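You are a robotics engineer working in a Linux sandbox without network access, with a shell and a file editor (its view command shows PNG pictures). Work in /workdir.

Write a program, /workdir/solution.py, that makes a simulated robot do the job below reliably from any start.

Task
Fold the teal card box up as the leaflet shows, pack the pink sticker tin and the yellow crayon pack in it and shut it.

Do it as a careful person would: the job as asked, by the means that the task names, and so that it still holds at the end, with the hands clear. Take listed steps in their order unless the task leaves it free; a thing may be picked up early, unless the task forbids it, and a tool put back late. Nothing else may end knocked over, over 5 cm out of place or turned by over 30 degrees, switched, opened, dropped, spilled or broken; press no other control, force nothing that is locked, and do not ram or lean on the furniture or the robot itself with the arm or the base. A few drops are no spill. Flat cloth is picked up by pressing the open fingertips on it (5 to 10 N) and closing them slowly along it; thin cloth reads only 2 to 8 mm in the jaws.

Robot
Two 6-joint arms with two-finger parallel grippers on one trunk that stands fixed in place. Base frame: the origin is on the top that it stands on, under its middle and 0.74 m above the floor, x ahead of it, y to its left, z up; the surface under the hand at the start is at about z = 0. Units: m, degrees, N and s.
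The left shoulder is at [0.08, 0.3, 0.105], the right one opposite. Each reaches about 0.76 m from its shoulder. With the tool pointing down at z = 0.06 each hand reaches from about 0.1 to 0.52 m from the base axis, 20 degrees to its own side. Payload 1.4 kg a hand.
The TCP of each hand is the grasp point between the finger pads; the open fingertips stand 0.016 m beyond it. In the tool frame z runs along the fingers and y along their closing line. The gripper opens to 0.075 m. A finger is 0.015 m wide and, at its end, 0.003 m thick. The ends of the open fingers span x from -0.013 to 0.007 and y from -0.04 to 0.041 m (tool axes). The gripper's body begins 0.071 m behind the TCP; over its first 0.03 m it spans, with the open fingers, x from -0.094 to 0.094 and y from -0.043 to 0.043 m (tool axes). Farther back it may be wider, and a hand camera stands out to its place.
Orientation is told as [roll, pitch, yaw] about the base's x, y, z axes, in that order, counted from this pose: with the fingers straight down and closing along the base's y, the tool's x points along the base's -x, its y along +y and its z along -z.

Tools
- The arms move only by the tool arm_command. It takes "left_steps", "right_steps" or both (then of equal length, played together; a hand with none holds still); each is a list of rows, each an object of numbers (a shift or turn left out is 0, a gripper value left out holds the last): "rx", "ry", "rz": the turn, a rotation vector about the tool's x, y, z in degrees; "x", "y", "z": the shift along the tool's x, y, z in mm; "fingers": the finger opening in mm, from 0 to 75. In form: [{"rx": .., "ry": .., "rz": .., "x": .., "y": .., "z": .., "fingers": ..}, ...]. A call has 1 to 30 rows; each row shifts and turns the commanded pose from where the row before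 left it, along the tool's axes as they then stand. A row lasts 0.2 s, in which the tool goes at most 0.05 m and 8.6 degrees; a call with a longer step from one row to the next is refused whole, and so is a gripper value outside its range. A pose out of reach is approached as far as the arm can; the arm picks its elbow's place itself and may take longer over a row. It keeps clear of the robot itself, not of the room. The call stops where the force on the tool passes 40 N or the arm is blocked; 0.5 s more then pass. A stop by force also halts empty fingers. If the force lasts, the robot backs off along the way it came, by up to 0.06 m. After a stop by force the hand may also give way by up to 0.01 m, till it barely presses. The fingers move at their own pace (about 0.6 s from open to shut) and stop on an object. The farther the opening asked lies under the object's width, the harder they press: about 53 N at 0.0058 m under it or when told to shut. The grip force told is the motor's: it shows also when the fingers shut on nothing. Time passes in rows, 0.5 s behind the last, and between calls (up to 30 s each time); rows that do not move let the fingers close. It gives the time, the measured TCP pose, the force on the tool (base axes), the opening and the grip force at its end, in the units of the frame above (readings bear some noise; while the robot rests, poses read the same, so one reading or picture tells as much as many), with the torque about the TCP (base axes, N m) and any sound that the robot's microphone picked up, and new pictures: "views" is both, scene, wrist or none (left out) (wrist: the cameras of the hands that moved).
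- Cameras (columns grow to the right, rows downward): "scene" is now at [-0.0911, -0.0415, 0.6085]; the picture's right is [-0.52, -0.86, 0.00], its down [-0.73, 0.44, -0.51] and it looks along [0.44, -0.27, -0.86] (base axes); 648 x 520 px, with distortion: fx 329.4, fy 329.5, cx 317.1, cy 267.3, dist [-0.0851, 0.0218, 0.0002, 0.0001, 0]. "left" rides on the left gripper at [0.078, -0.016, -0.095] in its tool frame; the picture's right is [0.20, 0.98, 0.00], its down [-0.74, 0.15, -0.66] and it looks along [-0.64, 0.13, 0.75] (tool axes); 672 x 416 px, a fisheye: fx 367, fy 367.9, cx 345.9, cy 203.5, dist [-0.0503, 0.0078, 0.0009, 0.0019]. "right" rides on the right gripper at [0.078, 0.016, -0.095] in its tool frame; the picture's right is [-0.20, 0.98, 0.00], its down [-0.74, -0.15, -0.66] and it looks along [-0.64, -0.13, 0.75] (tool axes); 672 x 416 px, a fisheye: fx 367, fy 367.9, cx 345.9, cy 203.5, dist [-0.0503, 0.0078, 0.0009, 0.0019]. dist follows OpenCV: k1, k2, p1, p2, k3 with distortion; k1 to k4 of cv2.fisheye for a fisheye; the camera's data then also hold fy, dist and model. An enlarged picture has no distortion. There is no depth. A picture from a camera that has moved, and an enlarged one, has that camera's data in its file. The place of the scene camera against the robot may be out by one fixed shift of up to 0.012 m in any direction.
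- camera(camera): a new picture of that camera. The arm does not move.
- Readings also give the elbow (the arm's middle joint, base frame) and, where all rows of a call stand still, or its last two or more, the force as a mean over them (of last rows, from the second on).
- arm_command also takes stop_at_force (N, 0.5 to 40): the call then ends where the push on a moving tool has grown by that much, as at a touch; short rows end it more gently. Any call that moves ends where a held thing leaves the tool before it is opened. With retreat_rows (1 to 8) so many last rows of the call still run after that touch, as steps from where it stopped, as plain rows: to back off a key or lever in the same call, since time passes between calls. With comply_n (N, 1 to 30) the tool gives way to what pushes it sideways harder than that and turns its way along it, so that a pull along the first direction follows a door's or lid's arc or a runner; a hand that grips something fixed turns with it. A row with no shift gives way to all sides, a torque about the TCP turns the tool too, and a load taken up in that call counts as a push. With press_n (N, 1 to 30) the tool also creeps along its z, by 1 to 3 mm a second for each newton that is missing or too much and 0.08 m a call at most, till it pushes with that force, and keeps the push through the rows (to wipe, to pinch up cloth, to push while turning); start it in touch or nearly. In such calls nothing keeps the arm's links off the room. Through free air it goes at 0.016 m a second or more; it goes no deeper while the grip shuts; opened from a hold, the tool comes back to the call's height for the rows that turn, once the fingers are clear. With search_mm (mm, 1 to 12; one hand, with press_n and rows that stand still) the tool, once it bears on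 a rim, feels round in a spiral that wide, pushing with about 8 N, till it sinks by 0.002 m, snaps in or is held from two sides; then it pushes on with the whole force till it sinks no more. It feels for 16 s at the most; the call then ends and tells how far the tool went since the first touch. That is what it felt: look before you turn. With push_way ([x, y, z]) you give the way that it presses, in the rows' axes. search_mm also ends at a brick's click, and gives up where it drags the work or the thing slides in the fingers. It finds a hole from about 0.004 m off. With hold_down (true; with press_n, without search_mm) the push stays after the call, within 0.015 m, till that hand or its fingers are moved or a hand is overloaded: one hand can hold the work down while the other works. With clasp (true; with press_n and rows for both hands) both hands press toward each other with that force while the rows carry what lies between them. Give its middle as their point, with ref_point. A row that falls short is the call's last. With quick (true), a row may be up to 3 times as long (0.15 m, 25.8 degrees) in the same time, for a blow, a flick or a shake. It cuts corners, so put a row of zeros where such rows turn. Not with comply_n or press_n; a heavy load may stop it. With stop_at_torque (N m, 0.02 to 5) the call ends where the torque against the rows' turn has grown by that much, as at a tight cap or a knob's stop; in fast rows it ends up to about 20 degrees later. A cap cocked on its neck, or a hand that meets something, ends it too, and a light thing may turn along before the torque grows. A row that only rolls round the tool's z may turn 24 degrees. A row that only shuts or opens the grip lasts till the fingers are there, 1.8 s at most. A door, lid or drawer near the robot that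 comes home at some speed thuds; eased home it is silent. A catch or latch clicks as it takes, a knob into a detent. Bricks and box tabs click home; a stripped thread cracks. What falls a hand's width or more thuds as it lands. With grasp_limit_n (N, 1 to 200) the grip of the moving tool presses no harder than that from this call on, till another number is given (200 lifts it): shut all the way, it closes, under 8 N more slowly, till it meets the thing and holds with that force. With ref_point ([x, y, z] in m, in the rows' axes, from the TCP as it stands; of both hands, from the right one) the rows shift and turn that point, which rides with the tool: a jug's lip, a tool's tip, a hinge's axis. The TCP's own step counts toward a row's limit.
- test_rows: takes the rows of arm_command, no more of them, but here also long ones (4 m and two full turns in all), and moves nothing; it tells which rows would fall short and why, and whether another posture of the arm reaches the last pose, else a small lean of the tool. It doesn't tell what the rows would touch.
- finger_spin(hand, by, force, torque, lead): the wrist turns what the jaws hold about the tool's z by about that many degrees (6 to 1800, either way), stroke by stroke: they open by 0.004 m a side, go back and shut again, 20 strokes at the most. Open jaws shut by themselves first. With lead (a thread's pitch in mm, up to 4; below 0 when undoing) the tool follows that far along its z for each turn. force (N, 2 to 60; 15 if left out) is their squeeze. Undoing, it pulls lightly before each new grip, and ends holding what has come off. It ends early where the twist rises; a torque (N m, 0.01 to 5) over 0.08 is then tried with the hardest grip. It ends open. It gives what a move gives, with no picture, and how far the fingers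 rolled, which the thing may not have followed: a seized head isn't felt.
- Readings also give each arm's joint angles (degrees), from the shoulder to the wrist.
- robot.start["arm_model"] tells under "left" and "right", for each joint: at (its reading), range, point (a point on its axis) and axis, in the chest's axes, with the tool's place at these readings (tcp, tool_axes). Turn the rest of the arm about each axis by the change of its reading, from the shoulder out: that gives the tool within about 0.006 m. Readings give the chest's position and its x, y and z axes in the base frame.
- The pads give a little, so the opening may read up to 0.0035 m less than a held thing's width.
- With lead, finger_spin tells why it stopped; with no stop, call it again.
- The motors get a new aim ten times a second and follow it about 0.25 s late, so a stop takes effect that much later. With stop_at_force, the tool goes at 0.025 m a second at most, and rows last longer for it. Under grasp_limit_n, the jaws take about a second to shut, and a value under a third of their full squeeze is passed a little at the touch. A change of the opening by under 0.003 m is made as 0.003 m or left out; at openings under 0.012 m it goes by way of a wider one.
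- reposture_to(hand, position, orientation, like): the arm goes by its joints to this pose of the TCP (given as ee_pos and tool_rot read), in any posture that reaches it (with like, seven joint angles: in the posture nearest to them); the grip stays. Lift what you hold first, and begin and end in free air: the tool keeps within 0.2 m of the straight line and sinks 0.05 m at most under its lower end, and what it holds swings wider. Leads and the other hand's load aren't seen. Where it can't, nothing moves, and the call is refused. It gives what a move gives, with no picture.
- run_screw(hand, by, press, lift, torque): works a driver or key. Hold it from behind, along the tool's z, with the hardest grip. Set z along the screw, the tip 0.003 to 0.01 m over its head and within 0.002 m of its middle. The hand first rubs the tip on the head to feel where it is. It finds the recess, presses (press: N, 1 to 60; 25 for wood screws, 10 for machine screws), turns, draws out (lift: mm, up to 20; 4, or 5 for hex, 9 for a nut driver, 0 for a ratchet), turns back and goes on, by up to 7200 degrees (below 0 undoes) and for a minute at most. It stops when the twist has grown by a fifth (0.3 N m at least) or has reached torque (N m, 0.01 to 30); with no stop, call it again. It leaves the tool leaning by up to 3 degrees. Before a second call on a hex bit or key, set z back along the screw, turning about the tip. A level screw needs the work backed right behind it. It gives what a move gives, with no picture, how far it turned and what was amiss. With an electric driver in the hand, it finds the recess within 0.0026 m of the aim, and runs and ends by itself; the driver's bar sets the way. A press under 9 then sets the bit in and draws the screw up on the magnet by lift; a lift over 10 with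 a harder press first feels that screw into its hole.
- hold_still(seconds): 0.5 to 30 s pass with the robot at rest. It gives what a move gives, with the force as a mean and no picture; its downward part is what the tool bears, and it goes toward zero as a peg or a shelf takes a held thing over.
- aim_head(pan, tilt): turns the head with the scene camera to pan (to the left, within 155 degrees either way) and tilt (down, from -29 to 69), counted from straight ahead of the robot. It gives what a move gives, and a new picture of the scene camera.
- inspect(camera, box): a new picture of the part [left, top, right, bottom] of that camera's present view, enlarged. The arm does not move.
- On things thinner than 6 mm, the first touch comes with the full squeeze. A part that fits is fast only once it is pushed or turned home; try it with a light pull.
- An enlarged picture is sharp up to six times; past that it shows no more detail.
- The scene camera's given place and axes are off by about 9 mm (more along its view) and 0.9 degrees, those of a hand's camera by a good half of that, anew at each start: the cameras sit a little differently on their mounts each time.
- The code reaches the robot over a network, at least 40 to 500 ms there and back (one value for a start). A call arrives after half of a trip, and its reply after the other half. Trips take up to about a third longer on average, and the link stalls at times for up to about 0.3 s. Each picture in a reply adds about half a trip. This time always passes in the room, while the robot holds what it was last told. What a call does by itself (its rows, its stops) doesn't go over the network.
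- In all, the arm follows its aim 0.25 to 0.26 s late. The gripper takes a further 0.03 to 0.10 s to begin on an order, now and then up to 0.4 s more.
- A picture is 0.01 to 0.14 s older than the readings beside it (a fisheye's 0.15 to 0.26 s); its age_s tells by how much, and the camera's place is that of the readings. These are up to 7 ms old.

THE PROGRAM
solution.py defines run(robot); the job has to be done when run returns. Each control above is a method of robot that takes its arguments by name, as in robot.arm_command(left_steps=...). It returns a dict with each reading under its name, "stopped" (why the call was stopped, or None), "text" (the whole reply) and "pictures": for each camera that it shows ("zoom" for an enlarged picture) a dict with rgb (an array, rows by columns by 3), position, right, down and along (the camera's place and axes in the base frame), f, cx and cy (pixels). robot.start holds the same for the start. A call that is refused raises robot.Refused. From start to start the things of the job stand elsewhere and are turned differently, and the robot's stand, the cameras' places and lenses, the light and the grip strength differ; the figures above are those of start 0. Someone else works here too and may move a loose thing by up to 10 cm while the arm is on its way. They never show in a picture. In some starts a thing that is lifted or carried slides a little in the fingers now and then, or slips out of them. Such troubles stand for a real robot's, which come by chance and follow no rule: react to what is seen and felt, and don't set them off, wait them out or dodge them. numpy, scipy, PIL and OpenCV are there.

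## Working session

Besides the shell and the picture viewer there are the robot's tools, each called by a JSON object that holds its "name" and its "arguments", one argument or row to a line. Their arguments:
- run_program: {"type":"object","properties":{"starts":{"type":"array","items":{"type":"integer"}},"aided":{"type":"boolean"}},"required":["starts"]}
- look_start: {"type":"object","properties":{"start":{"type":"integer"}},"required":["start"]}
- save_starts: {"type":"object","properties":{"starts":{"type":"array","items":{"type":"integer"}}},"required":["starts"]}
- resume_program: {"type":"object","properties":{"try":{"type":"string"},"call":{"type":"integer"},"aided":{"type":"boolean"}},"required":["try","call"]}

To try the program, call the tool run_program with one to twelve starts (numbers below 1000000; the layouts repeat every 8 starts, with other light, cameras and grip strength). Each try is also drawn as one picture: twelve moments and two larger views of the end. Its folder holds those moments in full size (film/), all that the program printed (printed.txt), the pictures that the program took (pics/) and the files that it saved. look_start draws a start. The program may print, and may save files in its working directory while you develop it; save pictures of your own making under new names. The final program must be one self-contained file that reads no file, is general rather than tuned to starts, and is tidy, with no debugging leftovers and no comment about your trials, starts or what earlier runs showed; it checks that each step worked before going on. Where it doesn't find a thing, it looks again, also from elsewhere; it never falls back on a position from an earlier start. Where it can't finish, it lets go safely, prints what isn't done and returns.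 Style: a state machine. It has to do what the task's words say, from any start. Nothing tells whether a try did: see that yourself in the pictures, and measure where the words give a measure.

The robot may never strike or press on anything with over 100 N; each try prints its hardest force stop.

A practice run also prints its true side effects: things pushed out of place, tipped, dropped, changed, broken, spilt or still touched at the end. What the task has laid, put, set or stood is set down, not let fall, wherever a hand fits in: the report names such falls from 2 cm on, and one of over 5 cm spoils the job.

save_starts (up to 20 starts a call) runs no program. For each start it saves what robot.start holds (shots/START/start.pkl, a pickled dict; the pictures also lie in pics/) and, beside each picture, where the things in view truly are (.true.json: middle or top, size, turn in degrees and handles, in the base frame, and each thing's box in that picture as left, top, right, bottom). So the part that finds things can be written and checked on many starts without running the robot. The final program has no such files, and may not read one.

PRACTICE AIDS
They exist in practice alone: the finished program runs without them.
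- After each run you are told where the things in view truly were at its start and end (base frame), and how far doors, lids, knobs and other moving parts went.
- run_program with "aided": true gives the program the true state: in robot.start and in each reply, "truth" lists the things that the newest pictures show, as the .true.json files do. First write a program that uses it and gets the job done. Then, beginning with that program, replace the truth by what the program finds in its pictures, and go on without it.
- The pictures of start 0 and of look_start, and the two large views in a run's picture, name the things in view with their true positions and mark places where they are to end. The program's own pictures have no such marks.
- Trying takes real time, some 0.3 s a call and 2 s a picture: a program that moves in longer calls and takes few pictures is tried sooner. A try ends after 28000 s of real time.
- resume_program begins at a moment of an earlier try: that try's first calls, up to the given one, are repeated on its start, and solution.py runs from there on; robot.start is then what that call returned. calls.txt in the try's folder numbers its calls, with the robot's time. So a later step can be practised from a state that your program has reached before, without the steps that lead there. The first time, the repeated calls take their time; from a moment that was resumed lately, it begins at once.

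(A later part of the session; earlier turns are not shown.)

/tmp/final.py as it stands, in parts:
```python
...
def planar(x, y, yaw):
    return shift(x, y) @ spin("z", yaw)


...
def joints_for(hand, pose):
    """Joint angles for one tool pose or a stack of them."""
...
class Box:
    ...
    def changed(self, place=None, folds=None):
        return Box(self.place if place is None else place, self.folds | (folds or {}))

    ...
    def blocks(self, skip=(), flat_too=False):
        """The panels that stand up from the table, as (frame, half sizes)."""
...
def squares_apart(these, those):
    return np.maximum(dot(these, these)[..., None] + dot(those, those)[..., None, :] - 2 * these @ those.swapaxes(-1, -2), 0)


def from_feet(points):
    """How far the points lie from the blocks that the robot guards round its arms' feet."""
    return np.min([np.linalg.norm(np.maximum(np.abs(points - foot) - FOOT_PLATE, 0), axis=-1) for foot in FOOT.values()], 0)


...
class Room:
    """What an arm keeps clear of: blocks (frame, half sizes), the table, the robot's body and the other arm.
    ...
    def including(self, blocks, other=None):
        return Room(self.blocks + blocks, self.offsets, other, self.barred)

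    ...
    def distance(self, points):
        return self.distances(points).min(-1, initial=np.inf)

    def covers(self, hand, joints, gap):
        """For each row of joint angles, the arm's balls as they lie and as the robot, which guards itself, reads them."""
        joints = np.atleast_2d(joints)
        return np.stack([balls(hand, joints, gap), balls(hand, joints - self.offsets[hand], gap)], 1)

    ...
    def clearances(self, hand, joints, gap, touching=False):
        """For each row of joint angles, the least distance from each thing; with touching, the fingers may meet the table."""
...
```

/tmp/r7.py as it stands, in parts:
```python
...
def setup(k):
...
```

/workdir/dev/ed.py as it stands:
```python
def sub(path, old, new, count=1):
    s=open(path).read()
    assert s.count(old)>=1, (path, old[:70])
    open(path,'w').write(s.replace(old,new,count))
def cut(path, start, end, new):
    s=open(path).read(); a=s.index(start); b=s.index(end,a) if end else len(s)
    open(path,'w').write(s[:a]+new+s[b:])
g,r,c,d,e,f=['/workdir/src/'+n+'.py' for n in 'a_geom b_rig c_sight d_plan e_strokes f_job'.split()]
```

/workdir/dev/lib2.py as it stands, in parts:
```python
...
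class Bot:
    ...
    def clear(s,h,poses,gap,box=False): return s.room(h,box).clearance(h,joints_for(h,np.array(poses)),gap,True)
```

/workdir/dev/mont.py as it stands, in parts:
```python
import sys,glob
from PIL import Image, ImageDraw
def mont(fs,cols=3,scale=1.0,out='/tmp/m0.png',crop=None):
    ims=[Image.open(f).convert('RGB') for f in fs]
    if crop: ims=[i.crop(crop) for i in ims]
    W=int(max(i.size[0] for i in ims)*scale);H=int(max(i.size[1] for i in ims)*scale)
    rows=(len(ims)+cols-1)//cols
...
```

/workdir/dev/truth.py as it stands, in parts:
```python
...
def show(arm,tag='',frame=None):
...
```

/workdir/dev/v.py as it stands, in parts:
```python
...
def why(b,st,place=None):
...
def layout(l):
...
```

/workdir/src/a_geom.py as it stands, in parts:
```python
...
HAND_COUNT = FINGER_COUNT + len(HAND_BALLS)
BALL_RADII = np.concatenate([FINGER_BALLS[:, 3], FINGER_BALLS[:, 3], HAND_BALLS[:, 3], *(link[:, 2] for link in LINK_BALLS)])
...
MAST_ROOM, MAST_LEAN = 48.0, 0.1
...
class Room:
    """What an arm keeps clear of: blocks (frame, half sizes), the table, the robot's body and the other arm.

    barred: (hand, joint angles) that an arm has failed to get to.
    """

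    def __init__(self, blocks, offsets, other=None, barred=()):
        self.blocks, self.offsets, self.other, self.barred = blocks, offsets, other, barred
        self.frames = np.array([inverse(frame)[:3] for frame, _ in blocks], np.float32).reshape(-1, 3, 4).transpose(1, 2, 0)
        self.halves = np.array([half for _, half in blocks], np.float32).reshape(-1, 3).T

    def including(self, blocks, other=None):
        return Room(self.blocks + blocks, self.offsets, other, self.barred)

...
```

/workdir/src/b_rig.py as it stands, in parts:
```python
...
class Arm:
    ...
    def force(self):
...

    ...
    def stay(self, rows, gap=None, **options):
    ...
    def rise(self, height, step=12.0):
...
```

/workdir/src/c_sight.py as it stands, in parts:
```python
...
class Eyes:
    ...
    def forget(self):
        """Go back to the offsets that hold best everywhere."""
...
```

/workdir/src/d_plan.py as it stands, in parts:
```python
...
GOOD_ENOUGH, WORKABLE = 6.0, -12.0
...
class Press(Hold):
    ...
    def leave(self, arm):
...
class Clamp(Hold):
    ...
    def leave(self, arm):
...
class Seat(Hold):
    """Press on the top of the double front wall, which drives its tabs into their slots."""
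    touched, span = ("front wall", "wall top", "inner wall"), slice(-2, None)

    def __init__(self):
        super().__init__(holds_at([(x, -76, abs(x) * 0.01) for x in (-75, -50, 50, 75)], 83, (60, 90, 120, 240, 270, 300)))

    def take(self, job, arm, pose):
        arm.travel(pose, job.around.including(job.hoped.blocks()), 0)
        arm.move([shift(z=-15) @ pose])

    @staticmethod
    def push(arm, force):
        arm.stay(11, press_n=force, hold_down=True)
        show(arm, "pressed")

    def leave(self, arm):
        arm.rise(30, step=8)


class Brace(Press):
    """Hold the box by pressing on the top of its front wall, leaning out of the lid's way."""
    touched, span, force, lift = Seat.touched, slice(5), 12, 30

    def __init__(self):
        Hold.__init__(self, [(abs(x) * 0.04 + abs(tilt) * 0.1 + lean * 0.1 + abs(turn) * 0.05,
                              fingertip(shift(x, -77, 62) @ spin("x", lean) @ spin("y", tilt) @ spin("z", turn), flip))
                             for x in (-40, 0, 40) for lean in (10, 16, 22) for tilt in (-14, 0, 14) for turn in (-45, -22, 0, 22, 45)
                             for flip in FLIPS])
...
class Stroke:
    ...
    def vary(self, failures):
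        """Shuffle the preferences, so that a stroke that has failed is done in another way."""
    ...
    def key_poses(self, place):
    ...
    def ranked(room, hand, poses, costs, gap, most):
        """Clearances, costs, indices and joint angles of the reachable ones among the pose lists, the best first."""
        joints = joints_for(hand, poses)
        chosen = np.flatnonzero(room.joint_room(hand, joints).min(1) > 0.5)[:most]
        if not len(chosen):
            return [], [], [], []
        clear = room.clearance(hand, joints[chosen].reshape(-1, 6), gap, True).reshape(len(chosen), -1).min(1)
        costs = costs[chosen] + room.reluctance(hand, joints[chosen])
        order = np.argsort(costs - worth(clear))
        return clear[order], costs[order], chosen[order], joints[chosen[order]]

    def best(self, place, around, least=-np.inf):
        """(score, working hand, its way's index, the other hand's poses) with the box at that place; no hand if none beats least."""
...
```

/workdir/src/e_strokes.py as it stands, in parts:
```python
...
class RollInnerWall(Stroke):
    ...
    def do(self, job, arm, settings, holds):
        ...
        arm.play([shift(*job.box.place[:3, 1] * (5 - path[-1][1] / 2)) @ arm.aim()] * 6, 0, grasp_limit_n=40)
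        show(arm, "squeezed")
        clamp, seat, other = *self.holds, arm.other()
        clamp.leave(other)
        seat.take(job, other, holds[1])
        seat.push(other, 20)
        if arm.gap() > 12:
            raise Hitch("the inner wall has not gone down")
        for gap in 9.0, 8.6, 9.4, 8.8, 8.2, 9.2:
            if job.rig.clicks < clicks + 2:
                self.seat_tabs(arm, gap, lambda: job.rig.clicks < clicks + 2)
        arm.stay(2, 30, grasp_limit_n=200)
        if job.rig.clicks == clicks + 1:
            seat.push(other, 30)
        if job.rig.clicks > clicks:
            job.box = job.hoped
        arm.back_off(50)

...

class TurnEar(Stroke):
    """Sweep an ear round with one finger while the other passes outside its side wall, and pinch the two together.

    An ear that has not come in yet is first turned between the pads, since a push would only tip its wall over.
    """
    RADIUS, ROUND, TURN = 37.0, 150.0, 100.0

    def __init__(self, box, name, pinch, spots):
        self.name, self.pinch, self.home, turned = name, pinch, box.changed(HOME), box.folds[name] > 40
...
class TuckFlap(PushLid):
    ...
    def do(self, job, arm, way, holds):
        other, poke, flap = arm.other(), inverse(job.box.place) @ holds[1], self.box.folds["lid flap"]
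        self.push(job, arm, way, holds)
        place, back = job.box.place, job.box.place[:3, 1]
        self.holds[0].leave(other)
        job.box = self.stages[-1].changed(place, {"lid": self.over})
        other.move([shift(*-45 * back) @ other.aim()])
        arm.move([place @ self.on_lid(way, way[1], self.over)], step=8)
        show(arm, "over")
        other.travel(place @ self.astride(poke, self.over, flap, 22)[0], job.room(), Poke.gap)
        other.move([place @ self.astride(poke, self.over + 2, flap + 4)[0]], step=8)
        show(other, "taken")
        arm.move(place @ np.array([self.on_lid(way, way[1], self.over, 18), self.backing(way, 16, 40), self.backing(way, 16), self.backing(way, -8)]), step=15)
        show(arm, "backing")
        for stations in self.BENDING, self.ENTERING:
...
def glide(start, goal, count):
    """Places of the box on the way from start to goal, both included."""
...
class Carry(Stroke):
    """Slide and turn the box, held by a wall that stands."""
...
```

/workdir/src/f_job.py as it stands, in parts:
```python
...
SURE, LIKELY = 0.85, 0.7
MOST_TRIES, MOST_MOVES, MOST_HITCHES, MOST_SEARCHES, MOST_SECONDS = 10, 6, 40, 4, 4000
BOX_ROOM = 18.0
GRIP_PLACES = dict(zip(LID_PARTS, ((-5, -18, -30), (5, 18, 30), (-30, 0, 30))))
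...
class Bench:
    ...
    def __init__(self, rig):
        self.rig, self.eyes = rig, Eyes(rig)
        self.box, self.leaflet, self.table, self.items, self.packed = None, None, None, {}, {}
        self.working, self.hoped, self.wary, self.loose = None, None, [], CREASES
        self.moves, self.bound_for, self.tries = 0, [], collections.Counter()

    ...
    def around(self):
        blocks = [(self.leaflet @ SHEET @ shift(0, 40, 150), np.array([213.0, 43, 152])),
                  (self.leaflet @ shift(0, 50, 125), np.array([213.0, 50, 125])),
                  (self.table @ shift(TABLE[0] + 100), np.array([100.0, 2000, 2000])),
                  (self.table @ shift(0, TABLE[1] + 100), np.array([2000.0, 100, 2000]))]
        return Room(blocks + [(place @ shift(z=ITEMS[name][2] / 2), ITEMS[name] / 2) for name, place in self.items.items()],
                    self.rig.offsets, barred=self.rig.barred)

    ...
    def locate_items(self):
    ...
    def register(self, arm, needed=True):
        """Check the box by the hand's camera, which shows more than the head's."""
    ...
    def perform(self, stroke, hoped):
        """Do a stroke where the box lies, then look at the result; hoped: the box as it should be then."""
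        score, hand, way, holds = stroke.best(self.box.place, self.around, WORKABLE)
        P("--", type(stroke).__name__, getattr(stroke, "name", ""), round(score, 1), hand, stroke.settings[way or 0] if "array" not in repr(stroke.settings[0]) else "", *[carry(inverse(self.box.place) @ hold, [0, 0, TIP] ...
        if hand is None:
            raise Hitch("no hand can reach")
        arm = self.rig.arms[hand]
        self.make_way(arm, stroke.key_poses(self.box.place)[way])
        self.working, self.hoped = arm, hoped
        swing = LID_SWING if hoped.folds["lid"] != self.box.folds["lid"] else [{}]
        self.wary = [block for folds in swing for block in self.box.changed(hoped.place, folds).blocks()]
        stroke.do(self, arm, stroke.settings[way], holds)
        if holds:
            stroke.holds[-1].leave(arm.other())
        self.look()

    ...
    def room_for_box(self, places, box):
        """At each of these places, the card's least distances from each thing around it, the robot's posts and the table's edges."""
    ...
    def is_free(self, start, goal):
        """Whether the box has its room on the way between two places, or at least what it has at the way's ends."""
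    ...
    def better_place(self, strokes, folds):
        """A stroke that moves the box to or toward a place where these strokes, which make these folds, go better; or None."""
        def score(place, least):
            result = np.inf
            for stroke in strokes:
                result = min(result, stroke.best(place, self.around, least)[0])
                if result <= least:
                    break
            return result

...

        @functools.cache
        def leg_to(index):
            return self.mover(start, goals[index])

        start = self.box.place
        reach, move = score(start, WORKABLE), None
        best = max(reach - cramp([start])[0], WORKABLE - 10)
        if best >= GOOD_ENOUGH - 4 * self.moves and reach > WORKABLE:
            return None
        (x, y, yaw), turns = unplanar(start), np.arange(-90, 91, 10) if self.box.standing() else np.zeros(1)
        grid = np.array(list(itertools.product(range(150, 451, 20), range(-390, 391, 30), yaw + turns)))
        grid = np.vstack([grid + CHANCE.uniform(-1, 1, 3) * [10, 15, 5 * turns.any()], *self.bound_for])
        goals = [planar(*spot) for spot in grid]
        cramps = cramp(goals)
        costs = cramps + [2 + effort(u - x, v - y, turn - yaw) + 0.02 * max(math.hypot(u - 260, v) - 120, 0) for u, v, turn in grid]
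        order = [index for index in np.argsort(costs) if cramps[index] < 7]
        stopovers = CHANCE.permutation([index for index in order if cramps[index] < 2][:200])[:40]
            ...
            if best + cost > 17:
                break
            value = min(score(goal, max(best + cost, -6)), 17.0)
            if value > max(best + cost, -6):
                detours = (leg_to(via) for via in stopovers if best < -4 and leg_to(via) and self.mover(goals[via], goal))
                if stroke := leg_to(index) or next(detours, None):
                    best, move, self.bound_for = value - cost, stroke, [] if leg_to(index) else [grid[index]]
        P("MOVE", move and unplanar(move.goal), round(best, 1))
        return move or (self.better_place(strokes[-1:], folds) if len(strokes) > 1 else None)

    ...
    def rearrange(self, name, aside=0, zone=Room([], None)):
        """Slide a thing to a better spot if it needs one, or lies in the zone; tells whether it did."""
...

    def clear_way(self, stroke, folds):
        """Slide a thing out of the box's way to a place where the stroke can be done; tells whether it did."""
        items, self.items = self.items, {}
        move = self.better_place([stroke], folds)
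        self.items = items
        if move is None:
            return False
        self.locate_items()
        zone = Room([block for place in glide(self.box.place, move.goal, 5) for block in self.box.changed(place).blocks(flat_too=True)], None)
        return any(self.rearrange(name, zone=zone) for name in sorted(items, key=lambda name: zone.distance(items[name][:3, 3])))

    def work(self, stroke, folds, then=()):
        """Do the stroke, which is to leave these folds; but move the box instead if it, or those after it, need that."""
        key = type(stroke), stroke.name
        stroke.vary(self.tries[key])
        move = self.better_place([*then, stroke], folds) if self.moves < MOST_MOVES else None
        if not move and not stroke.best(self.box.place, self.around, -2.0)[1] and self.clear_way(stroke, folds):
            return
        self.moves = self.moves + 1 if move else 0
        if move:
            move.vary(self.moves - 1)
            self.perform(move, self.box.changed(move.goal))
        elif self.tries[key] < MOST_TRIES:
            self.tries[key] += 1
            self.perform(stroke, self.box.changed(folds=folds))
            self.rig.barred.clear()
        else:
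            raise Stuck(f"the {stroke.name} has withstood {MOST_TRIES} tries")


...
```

View /tmp/m0.png

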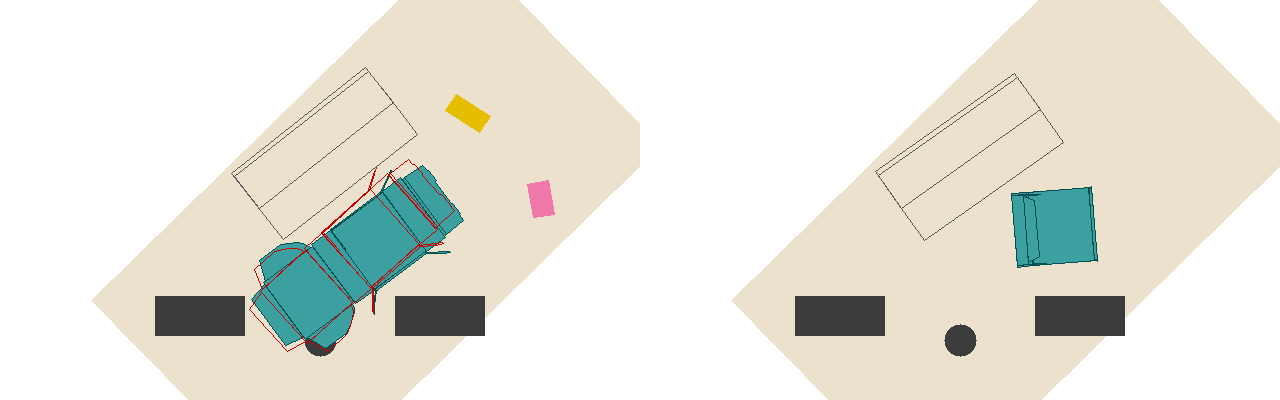

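```bash
cd /workdir; cat > /tmp/r7b.py <<'EOF'
from r7 import *
b,st,folds=setup(103); b.leaflet=layout(7).leaflet
print('room',b.room_for_box([b.box.place],b.box)); J=why(b,st); 
h=st.best(b.box.place,b.around,-200)[1]; print(b.around.including(b.box.blocks(st.touched)).clearances(h,J[:1],st.gap,True))
grid=np.array(list(itertools.product(range(110,451,30),range(-420,391,40),range(-60,131,10))))
goals=[planar(*g) for g in grid]
room=np.min([b.room_for_box(goals, box) for box in (b.box, b.box.changed(folds=folds))], (0, 2))
ok=np.flatnonzero(room>0); print(len(ok),len(goals))
t=time.time(); res=[]
for i in ok:
    s=st.best(goals[i],b.around,-12)[0]
    if s>-12: res.append((s,room[i],*grid[i],b.is_free(b.box.place,goals[i]),b.room_for_box(glide(b.box.place,goals[i],12),b.box).min()))
print(time.time()-t,len(res))
for r in sorted(res,reverse=True)[:40]: print(np.round(r,0))
EOF
PYTHONPATH=/tmp dev/py.sh /tmp/r7b.py 2>&1 | tail -52; cat dev/py.sh; tail -60 runs/100_start95/calls.txt | awk '{printf "%s:%s:%s ", $1,int($2),substr($4,1,4)}'; ls runs/100_start95/pics | grep png | tail -48 | tr '\n' ' '
```

```text
Traceback (most recent call last):
  File "/tmp/r7b.py", line 1, in <module>
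    from r7 import *
  File "/tmp/r7.py", line 1, in <module>
    from v import *
  File "/workdir/dev/v.py", line 2, in <module>
    from solution import *
  File "/workdir/solution.py", line 8, in <module>
    import cv2
ModuleNotFoundError: No module named 'cv2'
#!/bin/bash
PYTHONPATH=$PYTHONPATH:/workdir/dev python3 "$@"
793:1893:repo 794:1897:arm_ 795:1898:arm_ 796:1901:arm_ 797:1903:arm_ 798:1904:arm_ 799:1906:arm_ 800:1907:repo 801:1912:arm_ 802:1912:insp 803:1913:came 804:1923:arm_ 805:1924:arm_ 806:1926:arm_ 807:1929:arm_ 808:1932:arm_ 809:1933:arm_ 810:1934:arm_ 811:1936:arm_ 812:1938:arm_ 813:1938:insp 814:1946:arm_ 815:1947:arm_ 816:1949:arm_ 817:1951:arm_ 818:1953:arm_ 819:1958:arm_ 820:1959:arm_ 821:1961:arm_ 822:1962:arm_ 823:1963:repo 824:1968:arm_ 825:1969:arm_ 826:1973:arm_ 827:1975:arm_ 828:1976:arm_ 829:1977:arm_ 830:1978:arm_ 831:1979:arm_ 832:1981:arm_ 833:1982:arm_ 834:1983:arm_ 835:1987:arm_ 836:1989:arm_ 837:1990:arm_ 838:1996:arm_ 839:1997:arm_ 840:1999:arm_ 841:2006:arm_ 842:2009:arm_ 843:2009:insp 844:2040:insp 845:2070:insp 846:2100:insp 847:2131:insp 848:2161:insp 849:2191:insp 850:2221:insp 851:2252:insp 852:2282:insp 701_zoom.png 703_right.png 711_zoom.png 713_right.png 722_zoom.png 725_right.png 729_left.png 741_zoom.png 743_right.png 751_zoom.png 754_right.png 757_left.png 770_zoom.png 772_right.png 780_zoom.png 793_zoom.png 794_scene.png 796_right.png 799_right.png 806_right.png 813_zoom.png 814_scene.png 815_scene.png 817_right.png 820_right.png 828_zoom.png 829_scene.png 831_right.png 834_right.png 842_zoom.png 843_scene.png 845_right.png 848_right.png 855_right.png 862_zoom.png 863_scene.png 865_right.png 873_zoom.png 903_zoom.png 904_zoom.png 906_zoom.png 907_zoom.png 908_zoom.png 909_zoom.png 911_zoom.png 912_zoom.png 913_zoom.png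 914_zoom.png 
```

```bash
cd /workdir; dev/py.sh /tmp/r7b.py 2>&1 | tail -48; P=runs/100_start95/pics; python3 dev/mont.py 4 0.6 $P/{770,780,793,862,873,903,914}_zoom.png $P/865_right.png
```

```text
leaflet [452.3 -27.4 -54.8] box [ 250.6 -221.9   51.5] table [ 292.3 -140.8   44.4]
room [[ 12.1 104.  223.2 268.  171.9 145.2  70.1 186.5  98.  217.2]]
score -68.2 right  cost 2.2 clear [-4.6  6.2 15.  52.6  4.2  2.3 16.2 41.4 35.7] jroom [22.  29.8 30.3 29.2 23.8 31.1 31.  30.1 27.4]
  swept links [inf]
  hold cost 5.0 clear [39.3] apart [90.8 28.2  6.5  4.8 73.5 68.4 50.1 38.3 34.8]
[[246.  320.7 456.4 414.6 319.2 416.2 187.2 245.  130.   95.8  63.   -4.6  87.9]]
124 5040
0.6754891872406006 0
```

View /tmp/m0.png

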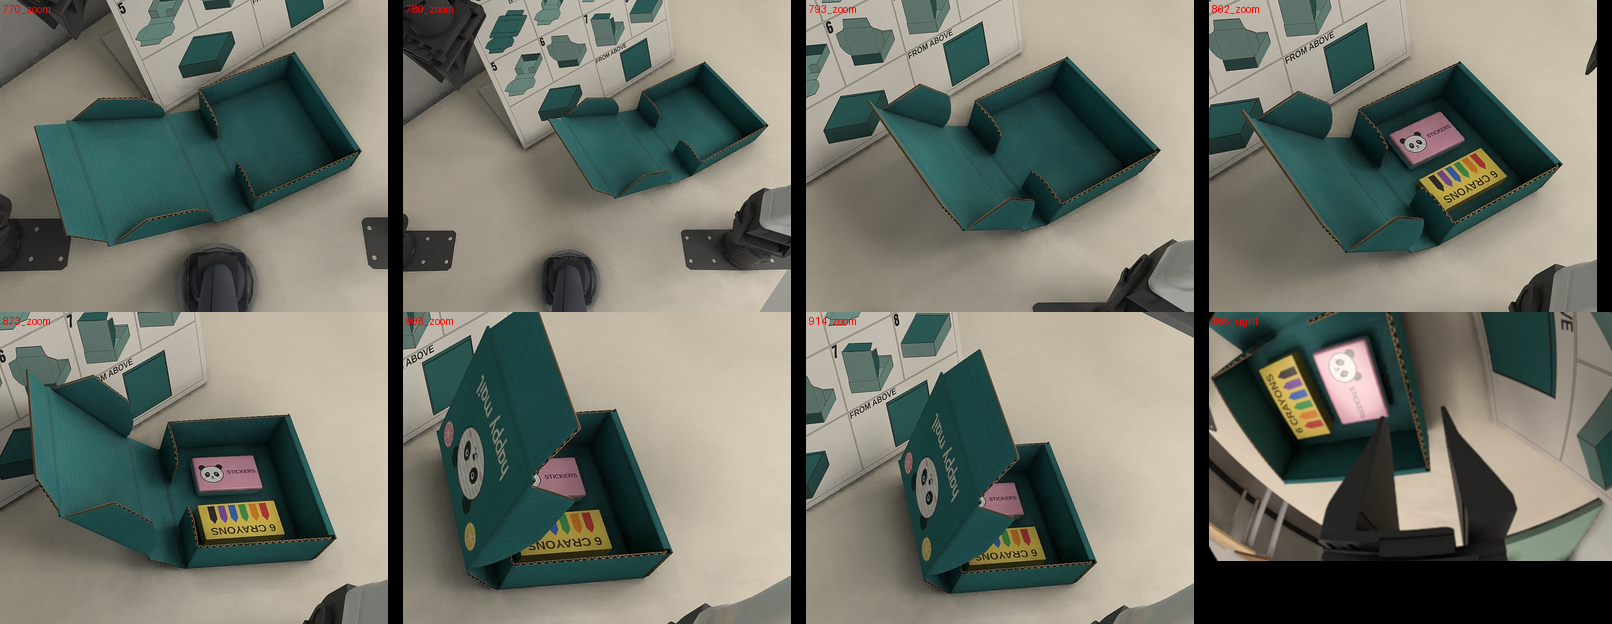

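```bash
cd /workdir; for s in 095_start63 095_start71 095_start79 099_start87; do echo == $s; grep -E "^-- |^MOVE|HITCH" runs/$s/out.txt | cut -c1-62 | sed 's/ call.*//; s/  */ /g' | awk '{printf "%s | ", $0}' | sed 's/-- //g; s/Carry lid [0-9.]* //g' | cut -c1-2300; echo; done
cat > /tmp/r7c.py <<'EOF'
from r7 import *
b,st,folds=setup(103); b.leaflet=layout(7).leaflet
J=joints_for('right',st.key_poses(b.box.place)[st.best(b.box.place,b.around,-200)[2]]); print(J[:2])
room=b.around; read=room.covers('right',J[:1],30)[:,1]; grip=read[:,:HAND_COUNT]
print('own',(np.sqrt(squares_apart(read[:, HAND_COUNT:HAND_COUNT + 5], grip).min(1)) - 66-BALL_RADII[:HAND_COUNT]).min(),'feet',(from_feet(grip)-BALL_RADII[:HAND_COUNT]).min(),'mast',(np.hypot(read[..., 0] + MAST_LEAN * read[..., 2], read[..., 1]) - MAST_ROOM-BALL_RADII).min())
print(st.settings[st.best(b.box.place,b.around,-200)[2]])
EOF
dev/py.sh /tmp/r7c.py
```

```text
== 095_start63
MOVE [ 238.9 -251.2 51.8] 9.4 | Drag lid 20.0 right  | LiftEdge right side 20.0 right (0, 0, 1) | HITCH fold_sides right arm: stopped in row 9 (right hand): the | LiftEdge right side 19.3 right (0, 0, 1) | HITCH fold_sides right arm: stopped in row 9 (right hand): the | FoldOver right side 11.1 left (-30, -22, -12, 1) [-50. -60. | MOVE [ 277.3 -291.3 70.2] 2.1 | right  | LiftEdge left side 19.4 right (-15, 0, -1) | LiftEdge left side 18.7 right (-30, 0, -1) | FoldOver left side 10.4 right (-15, -30, 0, -1) [ 50. 110.] | MOVE [ 296.6 -293.2 57. ] -5.5 | right  | MOVE None 1.1 | TurnEar right back ear 5.6 right ((-12, -1), (0, -1)) [ 50. | MOVE None -20.9 | MOVE [ 400.7 -336.2 59.2] 2.6 | Slide yellow crayon pack 14.7 right  | MOVE [ 396. -330.5 56.8] 3.0 | right  | TurnEar left back ear 11.8 right ((-12, -1), (0, -1)) [ 50. | LiftEdge inner wall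 9.2 right (-20, 10, 1) | MOVE [ 362.7 -320.6 62.2] 9.6 | right  | LiftEdge inner wall 19.0 right (20, 0, -1) | MOVE [ 268.2 -242.2 34.3] 8.0 | right  | TurnEar right front ear 16.3 right ((0, -1), (0, 1)) [ 50.  | TurnEar left front ear 16.3 right ((0, 1), (0, 1)) [ 50. 17 | MOVE None 5.1 | FoldOver inner wall 5.1 right (20, -30, 25, 1) [ 0. 40.] ca | Straighten right side 20.0 right  | Straighten left side 8.9 right  | Straighten left side 14.2 right  | MOVE [ 161.3 -131.3 86.3] 1.3 | right  | RollInnerWall inner wall 9.4 right (-45, -24, 1) [90.4 20.  | HITCH roll_inner_wall right arm: stopped in row 12 (right hand | HITCH recover the box is not made out | HITCH recover the box is not made out | HITCH recover the box is not made out | HITCH recover the box is not made out | HITCH recover the box is not made out | HITCH recover the box is not made out | HITCH recover the box is not made out | HITCH recover the box is not made out | HITCH recover the box is not made out | HITCH recover the box is not made out | HITCH recover the box is not made out | HITCH recover the box is not made out | HITCH recover the box is not made out | HITCH recover the box is not made out | HITCH recover the box is not made out | HITCH recover the box is not made out | HITCH recover the box is not made out | HITCH recover the box is not made out | HITCH recover the box is not made out | HITCH recover the box is not made out | HITCH recover th

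== 095_start71
MOVE [ 259.6 -267.3 51.8] 8.2 | Drag lid 20.0 right  | LiftEdge right side 20.0 right (0, 0, -1) | LiftEdge right side 18.3 right (-15, 0, -1) | HITCH fold_sides right arm: stopped in row 7 (right hand): the | LiftEdge right side 17.6 right (-30, 0, 1) | HITCH fold_sides right arm: stopped in row 7 (right hand): the | FoldOver right side 9.0 left (-30, -22, -25, 1) [-50. -60.] | MOVE [ 259.4 -297.8 70.5] 2.3 | right  | LiftEdge left side 19.4 right (-15, 0, -1) | LiftEdge left side 17.0 right (-15, 0, -1) | FoldOver left side 9.5 right (-15, -30, 0, -1) [50. 60.] ca | MOVE [ 233.3 -252.3 77.9] -2.1 | right  | TurnEar right back ear 7.3 left ((-12, 1), (0, 1)) [ -50. - | MOVE None -17.5 | MOVE [ 377.2 -369. 46.4] -0.8 | Slide yellow crayon pack 12.1 right  | MOVE [ 340.8 -312. 46.3] -2.0 | right  | MOVE [ 383.8 -319.4 57.1] 3.7 | right  | TurnEar left back ear 11.8 right ((-12, -1), (0, -1)) [ 50. | LiftEdge inner wall 16.4 right (0, 0, 1) | LiftEdge inner wall 13.6 right (0, 0, 1) | LiftEdge inner wall 12.7 right (-20, 0, 1) | MOVE [ 263.1 -222.4 35.7] 8.1 | right  | TurnEar right front ear 16.3 right ((0, -1), (0, 1)) [ 50.  | TurnEar left front ear 16.3 right ((0, 1), (0, 1)) [ 50. 17 | MOVE None 4.1 | FoldOver inner wall 4.1 right (0, -30, 25, -1) [-0. 55.] ca | Straighten right side 20.0 right  | Straighten left side 12.3 right  | MOVE [ 170.2 -157.6 77.2] 2.2 | right  | HITCH roll_inner_wall right arm: row 1 (row 1: the arm can't t | RollInnerWall inner wall 9.3 right (-45, -24, 1) [90.4 20.  | MOVE [ 265.6 -211.1 47.1] 10.2 | right  | LiftEdge right lid wing 19.5 right (-5, 0, 1) | LiftEdge right lid wing 16.6 right (-5, 0, 1) | LiftEdge right lid wing 17.1 right (-5, 0, 1) | FoldOver right lid wing 15.0 left (-5, -30, 0, 1) [-60. 220 | MOVE [ 332. -303.1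 40.6] -7.5 | right  | MOVE [ 408.3 -368.5 31.3] -4.0 | right  | LiftEdge left lid wing 16.9 right (5, 0, -1) | MOVE None -0.5 | FoldOver left lid wing -0.5 right (18, -22, -25, -1) [ 35.  | LiftEdge lid flap 18.8 right (-30, 0, 1) | LiftEdge lid flap 16.1 right (-30, 0, 1) | FoldOver lid flap 18.0 left (0, -30, 0, 1) [ 0. 190.] | FoldOver lid flap 16.1 left (30, -30, 0, 1) [ 0. 190.] cal | MOVE [ 298. -242.7 27.9] -6.0 | right  | MOVE [ 332.3 -246.1 34.1] -2.5 | right  | MOVE [218. -92.7 27.9] -3.2 | ri

== 095_start79
MOVE [ 237.3 -255.6 51.4] 9.2 | Drag lid 20.0 right  | LiftEdge right side 20.0 right (0, 0, 1) | LiftEdge right side 18.8 right (15, 0, -1) | HITCH fold_sides right arm: stopped in row 9 (right hand): the | FoldOver right side 12.4 left (-30, -30, -25, 1) [-50. -60. | MOVE [ 289.6 -293.4 61.9] 3.1 | right  | LiftEdge left side 19.4 right (-15, 0, -1) | LiftEdge left side 19.0 right (-15, 0, -1) | FoldOver left side 11.6 right (-15, -30, 0, -1) [ 50. 110.] | MOVE None -0.2 | FoldOver left side 6.3 right (-30, -30, 0, -1) [ 50. 110.]  | MOVE [ 304.4 -265.3 46.5] 2.8 | right  | TurnEar right back ear 13.3 right ((0, -1), (0, 1)) [ 0. 2 | MOVE None -15.6 | MOVE [ 385.9 -400.2 47. ] 2.2 | Slide yellow crayon pack 10.1 right  | MOVE [ 381.1 -345.9 49.2] 2.6 | right  | TurnEar left back ear 11.8 right ((-12, -1), (0, -1)) [ 50. | LiftEdge inner wall 17.5 right (0, 0, 1) | LiftEdge inner wall 15.1 right (-20, 10, 1) | LiftEdge inner wall 8.1 right (-20, 10, 1) | MOVE [ 366.4 -300.5 49.4] 7.0 | right  | LiftEdge inner wall 13.0 right (0, 0, -1) | MOVE [ 246.6 -257.5 36.8] 8.3 | right  | TurnEar right front ear 16.3 right ((0, -1), (0, 1)) [ 50.  | TurnEar left front ear 16.3 right ((0, 1), (0, 1)) [ 50. 17 | MOVE [142.7 -83.8 57.6] 4.8 | right  | FoldOver inner wall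 12.9 right (0, -30, 0, -1) [20. 40.] ca | Straighten right side 20.0 left  | Straighten left side 6.8 right  | MOVE [ 177.8 -125.3 84.9] 4.6 | left  | RollInnerWall inner wall 9.3 right (-45, -24, 1) [90.4 20.  | MOVE [ 253.8 -235.2 86.6] 7.6 | right  | MOVE [ 285. -213.6 52.1] 11.0 | right  | LiftEdge right lid wing 19.5 right (-5, 0, 1) | HITCH crease_lid_parts right arm: stopped in row 7 (right hand | LiftEdge right lid wing 16.5 right (-5, 0, 1) | FoldOver right lid wing 15.2 left (-5, -30, 12, 1) [-60. 26 | MOVE [ 346.5 -222.8 36.1] -6.2 | right  | MOVE None -0.9 | LiftEdge left lid wing 15.5 right (5, -10, 1) | MOVE None -0.6 | LiftEdge left lid wing 12.8 left (5, 0, -1) | MOVE None -5.1 | FoldOver left lid wing 1.1 right (30, -30, -12, 1) [ 35. 18 | MOVE [ 357.2 -272.5 39.8] 10.4 | right  | LiftEdge lid flap 18.8 right (-30, 0, 1) | LiftEdge lid flap 16.4 right (-30, 0, 1) | FoldOver lid flap 17.1 left (30, -30, 0, 1) [ -0. 190.] cal | FoldOver lid flap 13.7 left (30, -30, 0, 1) [ -0. 175.] cal | MO

== 099_start87
MOVE [ 213.8 -213.3 51.5] 8.2 | Drag lid 20.0 left  | LiftEdge right side 20.0 right (0, 0, 1) | LiftEdge right side 18.5 right (15, 0, 1) | FoldOver right side 13.0 left (-30, -30, -12, 1) [-50. -60. | MOVE [ 264.7 -309.8 67.9] 1.0 | right  | LiftEdge left side 19.4 right (-15, 0, -1) | LiftEdge left side 16.0 right (-30, 0, -1) | FoldOver left side 9.2 right (-15, -30, 0, -1) [50. 60.] ca | MOVE [ 288.5 -289.8 57.8] -2.9 | right  | TurnEar right back ear 6.5 right ((-12, -1), (0, -1)) [ 50. | MOVE None -15.4 | MOVE [ 364.8 -392.3 67.8] 2.6 | Slide yellow crayon pack 12.1 right  | MOVE [ 405.4 -320.2 61.7] -2.5 | right  | TurnEar left back ear 11.8 right ((-12, -1), (0, -1)) [ 50. | MOVE [ 386. -333.2 55.3] 9.2 | right  | LiftEdge inner wall 19.2 right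 (-20, 0, 1) | LiftEdge inner wall 17.0 right (-20, 0, 1) | MOVE [ 261.2 -230. 41.7] 8.3 | right  | TurnEar right front ear 16.3 right ((0, -1), (0, 1)) [ 50.  | TurnEar left front ear 16.3 right ((0, 1), (0, 1)) [ 50. 17 | MOVE None 6.0 | FoldOver inner wall 6.0 right (20, -30, 25, 1) [20. 20.] ca | Straighten right side 20.0 right  | Straighten left side 13.9 right  | MOVE [ 170.5 -142. 85.3] 2.1 | right  | RollInnerWall inner wall 9.4 right (-45, -24, 1) [90.4 20.  | MOVE [ 296.4 -227.5 52.1] 7.6 | right  | LiftEdge right lid wing 20.0 right (-18, 0, 1) | LiftEdge right lid wing 17.4 right (-5, 0, 1) | FoldOver right lid wing 17.1 left (-5, -30, 0, 1) [-60. 260 | MOVE [ 428.6 -389. 30.5] -6.8 | right  | LiftEdge left lid wing 20.0 right (18, 0, 1) | LiftEdge left lid wing 18.7 right (18, 0, -1) | LiftEdge left lid wing 19.4 right (5, 0, -1) | FoldOver left lid wing 7.2 right (5, -30, -12, -1) [ -0. 26 | LiftEdge lid flap 18.8 right (-30, 0, 1) | FoldOver lid flap 17.5 left (0, -30, 0, -1) [ 0. 175.] cal | MOVE [ 296.9 -399.4 9.1] -8.2 | right  | MOVE [ 274.8 -397.3 6.3] -7.2 | right  | MOVE [214.3 -76.1 29.4] -5.7 | right  | LiftLid lid 2.1 left (1, 70, 0, 8, -1) [-55. 0.] | MOVE [ 337.1 -264.6 27.8] 0.5 | right  | PushLid lid 9.7 left (-45, np.float64(110.0), 75, 0, -1) [  | Pack pink sticker tin 7.1 right  | Slide yellow crayon pack 12.1 right  | Pack yellow crayon pack 9.5 right  | HITCH pack the yellow crayon pack is not in the hand | Pack yellow crayon pack 8.3 right  | MOVE [ 286.1 -222.3 9.8] 2.2 | rig

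leaflet [452.3 -27.4 -54.8] box [ 250.6 -221.9   51.5] table [ 292.3 -140.8   44.4]
[[ 87.7 -28.6 142.5  53.5   3.5 -39. ]
 [ 76.1 -17.  134.7  47.9   1.7 -20.6]]
own -4.577882651517697 feet 42.28088282942103 mast 35.953897627569006
((-12, 1), (0, 1))
```

```bash
cd /workdir; cat > /tmp/r7d.py <<'EOF'
from r7 import *
b,st,folds=setup(103); b.leaflet=layout(7).leaflet; items=b.items; b.items={}
grid=np.array(list(itertools.product(range(150,451,20),range(-390,391,30),range(-3,100,10))))
goals=[planar(*g) for g in grid]
room=np.min([b.room_for_box(goals, box) for box in (b.box, b.box.changed(folds=folds))], (0, 2))
ok=np.flatnonzero(room>3); print(len(ok),len(goals))
res=[]
for i in ok:
    s=st.best(goals[i],b.around,-6)[0]
    if s>-6:
        fr=b.is_free(b.box.place,goals[i]); b.items=items; r2=b.room_for_box([goals[i]],b.box).min(); b.items={}
        res.append((s,room[i],*grid[i],fr,b.room_for_box(glide(b.box.place,goals[i],12),b.box).min(),r2,fr and Carry(b.box,goals[i]).best(b.box.place,b.around,-100)[0]))
print(len(res))
for r in sorted(res,reverse=True)[:14]: print(np.round(r,0))
for k in range(4):
    t=time.time(); m=b.better_place([st],folds); print(time.time()-t)
b.items=items
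for k in range(3):
    t=time.time(); m=b.better_place([st],folds); print(time.time()-t)
EOF
dev/py.sh /tmp/r7d.py
```

```text
leaflet [452.3 -27.4 -54.8] box [ 250.6 -221.9   51.5] table [ 292.3 -140.8   44.4]
344 4752
48
[  12.   76.  390. -390.   57.    0.    5.   -3.    0.]
[  12.   67.  390. -390.   47.    0.    9.   -4.    0.]
[  12.   64.  410. -390.   57.    0.    1.   -4.    0.]
[  12.   62.  410. -390.   67.    0.   -7.   -3.    0.]
[  12.   54.  430. -390.   57.    0.   -5.   -4.    0.]
[  12.   51.  410. -390.   47.    0.    7.   -4.    0.]
[  12.   50.  390. -360.   57.    0.   -2.   -2.    0.]
[  12.   43.  450. -390.   57.    0.   -9.   -4.    0.]
[  12.   42.  390. -360.   67.    0.   -8.   -2.    0.]
[  12.   41.  410. -360.   57.    0.   -7.   -3.    0.]
[  12.   36.  410. -360.   67.    0.  -12.   -2.    0.]
[  12.   35.  430. -390.   47.    0.    2.   -4.    0.]
[  12.   28.  430. -360.   57.    0.   -9.   -4.    0.]
[  12.   28.  430. -360.   67.    0.  -13.   -2.    0.]
MOVE [ 192.7 -126.9   32. ] -1.1
3.507185697555542
MOVE [ 365.5 -383.9   51. ] -3.4
4.320136785507202
MOVE [ 240.8 -173.7   37.2] -2.0
3.7242162227630615
MOVE [ 230.6 -169.8   36.4] -1.7
3.9939253330230713
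MOVE None -14.7
2.4301373958587646
MOVE None -14.7
2.319553852081299
MOVE None -14.7
2.201946258544922
```

```bash
cd /workdir; ls bak; grep -n -B3 -A3 "if not self.touched" bak/*/d_plan.py | head -30; grep -h "register" runs/099_start*/out.txt runs/095_start*/out.txt | wc -l; for f in runs/099_start*/out.txt; do awk '/-- (PushLid)/{p=1} p&&/register|closer/{print FILENAME,$0}' $f; done | cut -c6-100 | head -40; P=runs/100_start90/pics; ls $P | grep png | tail -42 | tr '\n' ' '
```

```text
solution_100.py
src_073
src_079
src_086
src_094
src_099
src_100
bak/src_073/d_plan.py-64-
bak/src_073/d_plan.py-65-    def take(self, job, arm, pose):
bak/src_073/d_plan.py-66-        arm.travel(shift(z=30) @ pose, job.room(), 0)
bak/src_073/d_plan.py:67:        if not self.touched:
bak/src_073/d_plan.py-68-            job.register(arm, needed=False)
bak/src_073/d_plan.py-69-        arm.move([shift(z=25) @ pose, shift(z=5) @ pose])
bak/src_073/d_plan.py-70-        arm.stay(7, press_n=self.force, hold_down=True)
--
bak/src_079/d_plan.py-64-
bak/src_079/d_plan.py-65-    def take(self, job, arm, pose):
bak/src_079/d_plan.py-66-        arm.travel(shift(z=30) @ pose, job.room(), 0)
bak/src_079/d_plan.py:67:        if not self.touched:
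bak/src_079/d_plan.py-68-            job.register(arm, needed=False)
bak/src_079/d_plan.py-69-        arm.move([shift(z=25) @ pose, shift(z=5) @ pose])
bak/src_079/d_plan.py-70-        arm.stay(7, press_n=self.force, hold_down=True)
--
bak/src_086/d_plan.py-64-
bak/src_086/d_plan.py-65-    def take(self, job, arm, pose):
bak/src_086/d_plan.py-66-        arm.travel(shift(z=30) @ pose, job.room(), 0)
bak/src_086/d_plan.py:67:        if not self.touched:
bak/src_086/d_plan.py-68-            job.register(arm, needed=False)
bak/src_086/d_plan.py-69-        arm.move([shift(z=25) @ pose, shift(z=5) @ pose])
bak/src_086/d_plan.py-70-        arm.stay(7, press_n=self.force, hold_down=True)
--
bak/src_094/d_plan.py-64-
bak/src_094/d_plan.py-65-    def take(self, job, arm, pose):
bak/src_094/d_plan.py-66-        arm.travel(shift(z=30) @ pose, job.room(), 0)
bak/src_094/d_plan.py:67:        if not self.touched:
bak/src_094/d_plan.py-68-            job.register(arm, needed=False)
bak/src_094/d_plan.py-69-        arm.move([shift(z=25) @ pose, shift(z=5) @ pose])
121
099_start64/out.txt    register right 91 0.86 [-6.2  2.7 -8.7]
099_start66/out.txt    register right 88 0.77 [0.9 6.2 3.9]
099_start66/out.txt    register right 67 0.96 [0.5 6.7 6.3]
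099_start69/out.txt    register right 159 0.79 [-1.6 -1.6 -1. ]
099_start70/out.txt    closer 165 0.72 148 0.79
099_start70/out.txt    register right 165 0.72 [-1.3 -2.2  0.3]
099_start72/out.txt    register right 178 0.78 [-1.6 -1.7 -0.3]
099_start72/out.txt    closer 87 0.6 83 0.98
099_start73/out.txt    closer 79 0.75 79 0.75
099_start73/out.txt    register right 79 0.75 [0.4 1.  2.1]
099_start73/out.txt    register right 125 0.76 [ 3.1 -1.8  1. ]
099_start75/out.txt    register right 127 0.76 [-0.1 -2.1  1.7]
099_start75/out.txt    register right 139 0.77 [0.2 0.3 2.2]
099_start76/out.txt    register right 89 0.75 [ 3.7 -0.3  1.4]
099_start76/out.txt    register right 145 0.75 [ 1.1 -0.4 -0.2]
627_right.png 635_zoom.png 637_right.png 649_zoom.png 652_right.png 655_left.png 668_zoom.png 670_right.png 678_zoom.png 681_left.png 684_right.png 697_zoom.png 699_right.png 707_zoom.png 720_zoom.png 721_scene.png 723_right.png 725_right.png 728_right.png 735_right.png 742_zoom.png 743_scene.png 744_scene.png 746_right.png 754_right.png 761_zoom.png 762_scene.png 764_right.png 766_right.png 769_right.png 777_zoom.png 789_zoom.png 802_zoom.png 804_right.png 812_zoom.png 825_zoom.png 841_zoom.png 853_zoom.png 867_zoom.png 879_zoom.png 895_zoom.png 923_zoom.png 
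```

```bash
cd /workdir; PYTHONPATH=dev python3 - <<'EOF'
from ed import *
# brace registers
sub(d,"""        if not self.touched:
            job.register(arm, needed=False)
""","""        job.register(arm, needed=False)
""")
sub(e,"""        self.holds[0].leave(other)
        job.box = self.stages[-1]""","""        self.holds[0].leave(other)
        job.eyes.forget()
        job.box = self.stages[-1]""")
# seat fully
cut(e,"        for gap in 9.0, 8.6, 9.4","        arm.stay(2, 30, grasp_limit_n=200)\n        if job.rig.clicks == clicks + 1","""        for gap in 9.0, 8.6, 9.4, 8.8, 8.2, 9.2:
            latched = job.rig.clicks >= clicks + 2
            self.seat_tabs(arm, gap)
            if latched:
                break
""")
cut(e,"    @staticmethod\n    def seat_tabs","class TurnEar",'''    @staticmethod
    def seat_tabs(arm, gap):
        """Guide the tabs over their slots with pads that barely touch, and drive them down, at last with both hands."""
        other = arm.other()
        Seat.push(other, 5)
        arm.stay(3, 14, grasp_limit_n=200)
        arm.stay(3, gap)
        show(arm, "gap %.1f" % arm.rig.reply[arm.hand + "_gripper_force"])
        Seat.push(other, 30)
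        other.rise(-np.clip((35 - other.force()[2]) / 2.4, 0, 2.5), step=1.3)
        show(other, "sunk")
        arm.rise(-5, step=2.5)
        show(arm, "sunk")
        arm.rise(5)


''')
# slack
sub(g,"""    barred: (hand, joint angles) that an arm has failed to get to.
""","""    barred: (hand, joint angles) that an arm has failed to get to; slack: what may be taken off the margins in planning.
""")
sub(g,"""other=None, barred=()):
        self.blocks, self.offsets, self.other, self.barred = blocks, offsets, other, barred""","""other=None, barred=(), slack=0):
        self.blocks, self.offsets, self.other, self.barred, self.slack = blocks, offsets, other, barred, slack""")
sub(g,"self.offsets, other, self.barred)","self.offsets, other, self.barred, self.slack)")
sub(d,"gap, True).reshape(len(chosen), -1).min(1)\n","gap, True).reshape(len(chosen), -1).min(1) + room.slack\n")
sub(f,"self.rig.offsets, barred=self.rig.barred)","self.rig.offsets, barred=self.rig.barred, slack=self.slack)")
sub(f,"self.moves, self.bound_for, self.tries = 0, [], collections.Counter()","self.moves, self.bound_for, self.tries, self.slack = 0, [], collections.Counter(), 0")
sub(f,"""        if hand is None:
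            raise""","""        if hand is None:
            self.slack = min(self.slack + 5, MOST_SLACK)
            raise""")
sub(f,"""            self.rig.barred.clear()
""","""            self.rig.barred, self.slack = [], 0
""")
sub(f,"BOX_ROOM = 18.0","BOX_ROOM, MOST_SLACK = 18.0, 15")
sub(f,"MOST_SECONDS = 10, 6","MOST_SECONDS = 12, 6")
# better_place gives its worth
sub(f,'''"""A stroke that moves the box to or toward a place where these strokes, which make these folds, go better; or None."""''',
'''"""The best score to be had for these strokes, which make these folds, and the box's move to or toward the place for it, if any."""''')
sub(f,"""reach > WORKABLE:
            return None""","""reach > WORKABLE:
            return best, None""")
sub(f,"return move or (self.better_place(strokes[-1:], folds) if len(strokes) > 1 else None)","return (best, move) if move or len(strokes) == 1 else self.better_place(strokes[-1:], folds)")
cut(f,"    def clear_way","        self.moves = self.moves + 1 if move",'''    def clear_way(self, stroke, folds, least):
        """Slide a thing out of the box's way to a place where the stroke scores more than least; tells whether it did."""
        items, bound_for, self.items = self.items, self.bound_for, {}
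        score, move = self.better_place([stroke], folds)
        self.items = items
        if move is None or score < least:
            self.bound_for = bound_for
            return False
        self.locate_items()
        stops = [self.box.place, move.goal, *(planar(*spot) for spot in self.bound_for)]
        zone = Room([block for a, b in zip(stops, stops[1:]) for place in glide(a, b, 5) for block in self.box.changed(place).blocks(flat_too=True)], None)
        return any(self.rearrange(name, zone=zone) for name in sorted(items, key=lambda name: zone.distance(items[name][:3, 3])))

    def work(self, stroke, folds, then=()):
        """Do the stroke, which is to leave these folds; but move the box instead if it, or those after it, need that."""
        key = type(stroke), stroke.name
        stroke.vary(self.tries[key])
        score, move = self.better_place([*then, stroke], folds) if self.moves < MOST_MOVES else (WORKABLE, None)
        if score < -3 and self.items and self.clear_way(stroke, folds, score + 5):
            return
''')
EOF
grep -n "better_place\|barred" src/*.py | cut -c1-170; sed -n '/def work/,/def effort/p' src/f_job.py
```

```text
src/a_geom.py:301:    barred: (hand, joint angles) that an arm has failed to get to; slack: what may be taken off the margins in planning.
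src/a_geom.py:304:    def __init__(self, blocks, offsets, other=None, barred=(), slack=0):
src/a_geom.py:305:        self.blocks, self.offsets, self.other, self.barred, self.slack = blocks, offsets, other, barred, slack
src/a_geom.py:310:        return Room(self.blocks + blocks, self.offsets, other, self.barred, self.slack)
src/a_geom.py:313:        """A cost for each list of joint angles that comes near barred ones."""
src/a_geom.py:314:        return sum(np.maximum(10 - np.abs(joints - barred).max(-1).min(-1) / 4, 0) for whose, barred in self.barred if whose == hand)
src/b_rig.py:82:                    self.rig.barred += [(self.hand, self.joints())] * ("force" not in trouble)
src/b_rig.py:138:            self.rig.barred.append((self.hand, goal))
src/b_rig.py:148:        self.robot, self.reply, self.clicks, self.barred = robot, robot.start, 0, []
src/f_job.py:28:                    self.rig.offsets, barred=self.rig.barred, slack=self.slack)
src/f_job.py:272:    def better_place(self, strokes, folds):
src/f_job.py:313:        return (best, move) if move or len(strokes) == 1 else self.better_place(strokes[-1:], folds)
src/f_job.py:351:        score, move = self.better_place([stroke], folds)
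src/f_job.py:365:        score, move = self.better_place([*then, stroke], folds) if self.moves < MOST_MOVES else (WORKABLE, None)
src/f_job.py:375:            self.rig.barred, self.slack = [], 0
    def work(self, stroke, folds, then=()):
        """Do the stroke, which is to leave these folds; but move the box instead if it, or those after it, need that."""
        key = type(stroke), stroke.name
        stroke.vary(self.tries[key])
        score, move = self.better_place([*then, stroke], folds) if self.moves < MOST_MOVES else (WORKABLE, None)
        if score < -3 and self.items and self.clear_way(stroke, folds, score + 5):
            return
        self.moves = self.moves + 1 if move else 0
        if move:
            move.vary(self.moves - 1)
            self.perform(move, self.box.changed(move.goal))
        elif self.tries[key] < MOST_TRIES:
            self.tries[key] += 1
            self.perform(stroke, self.box.changed(folds=folds))
            self.rig.barred, self.slack = [], 0
        else:
            raise Stuck(f"the {stroke.name} has withstood {MOST_TRIES} tries")


def effort(dx, dy, turn):
```

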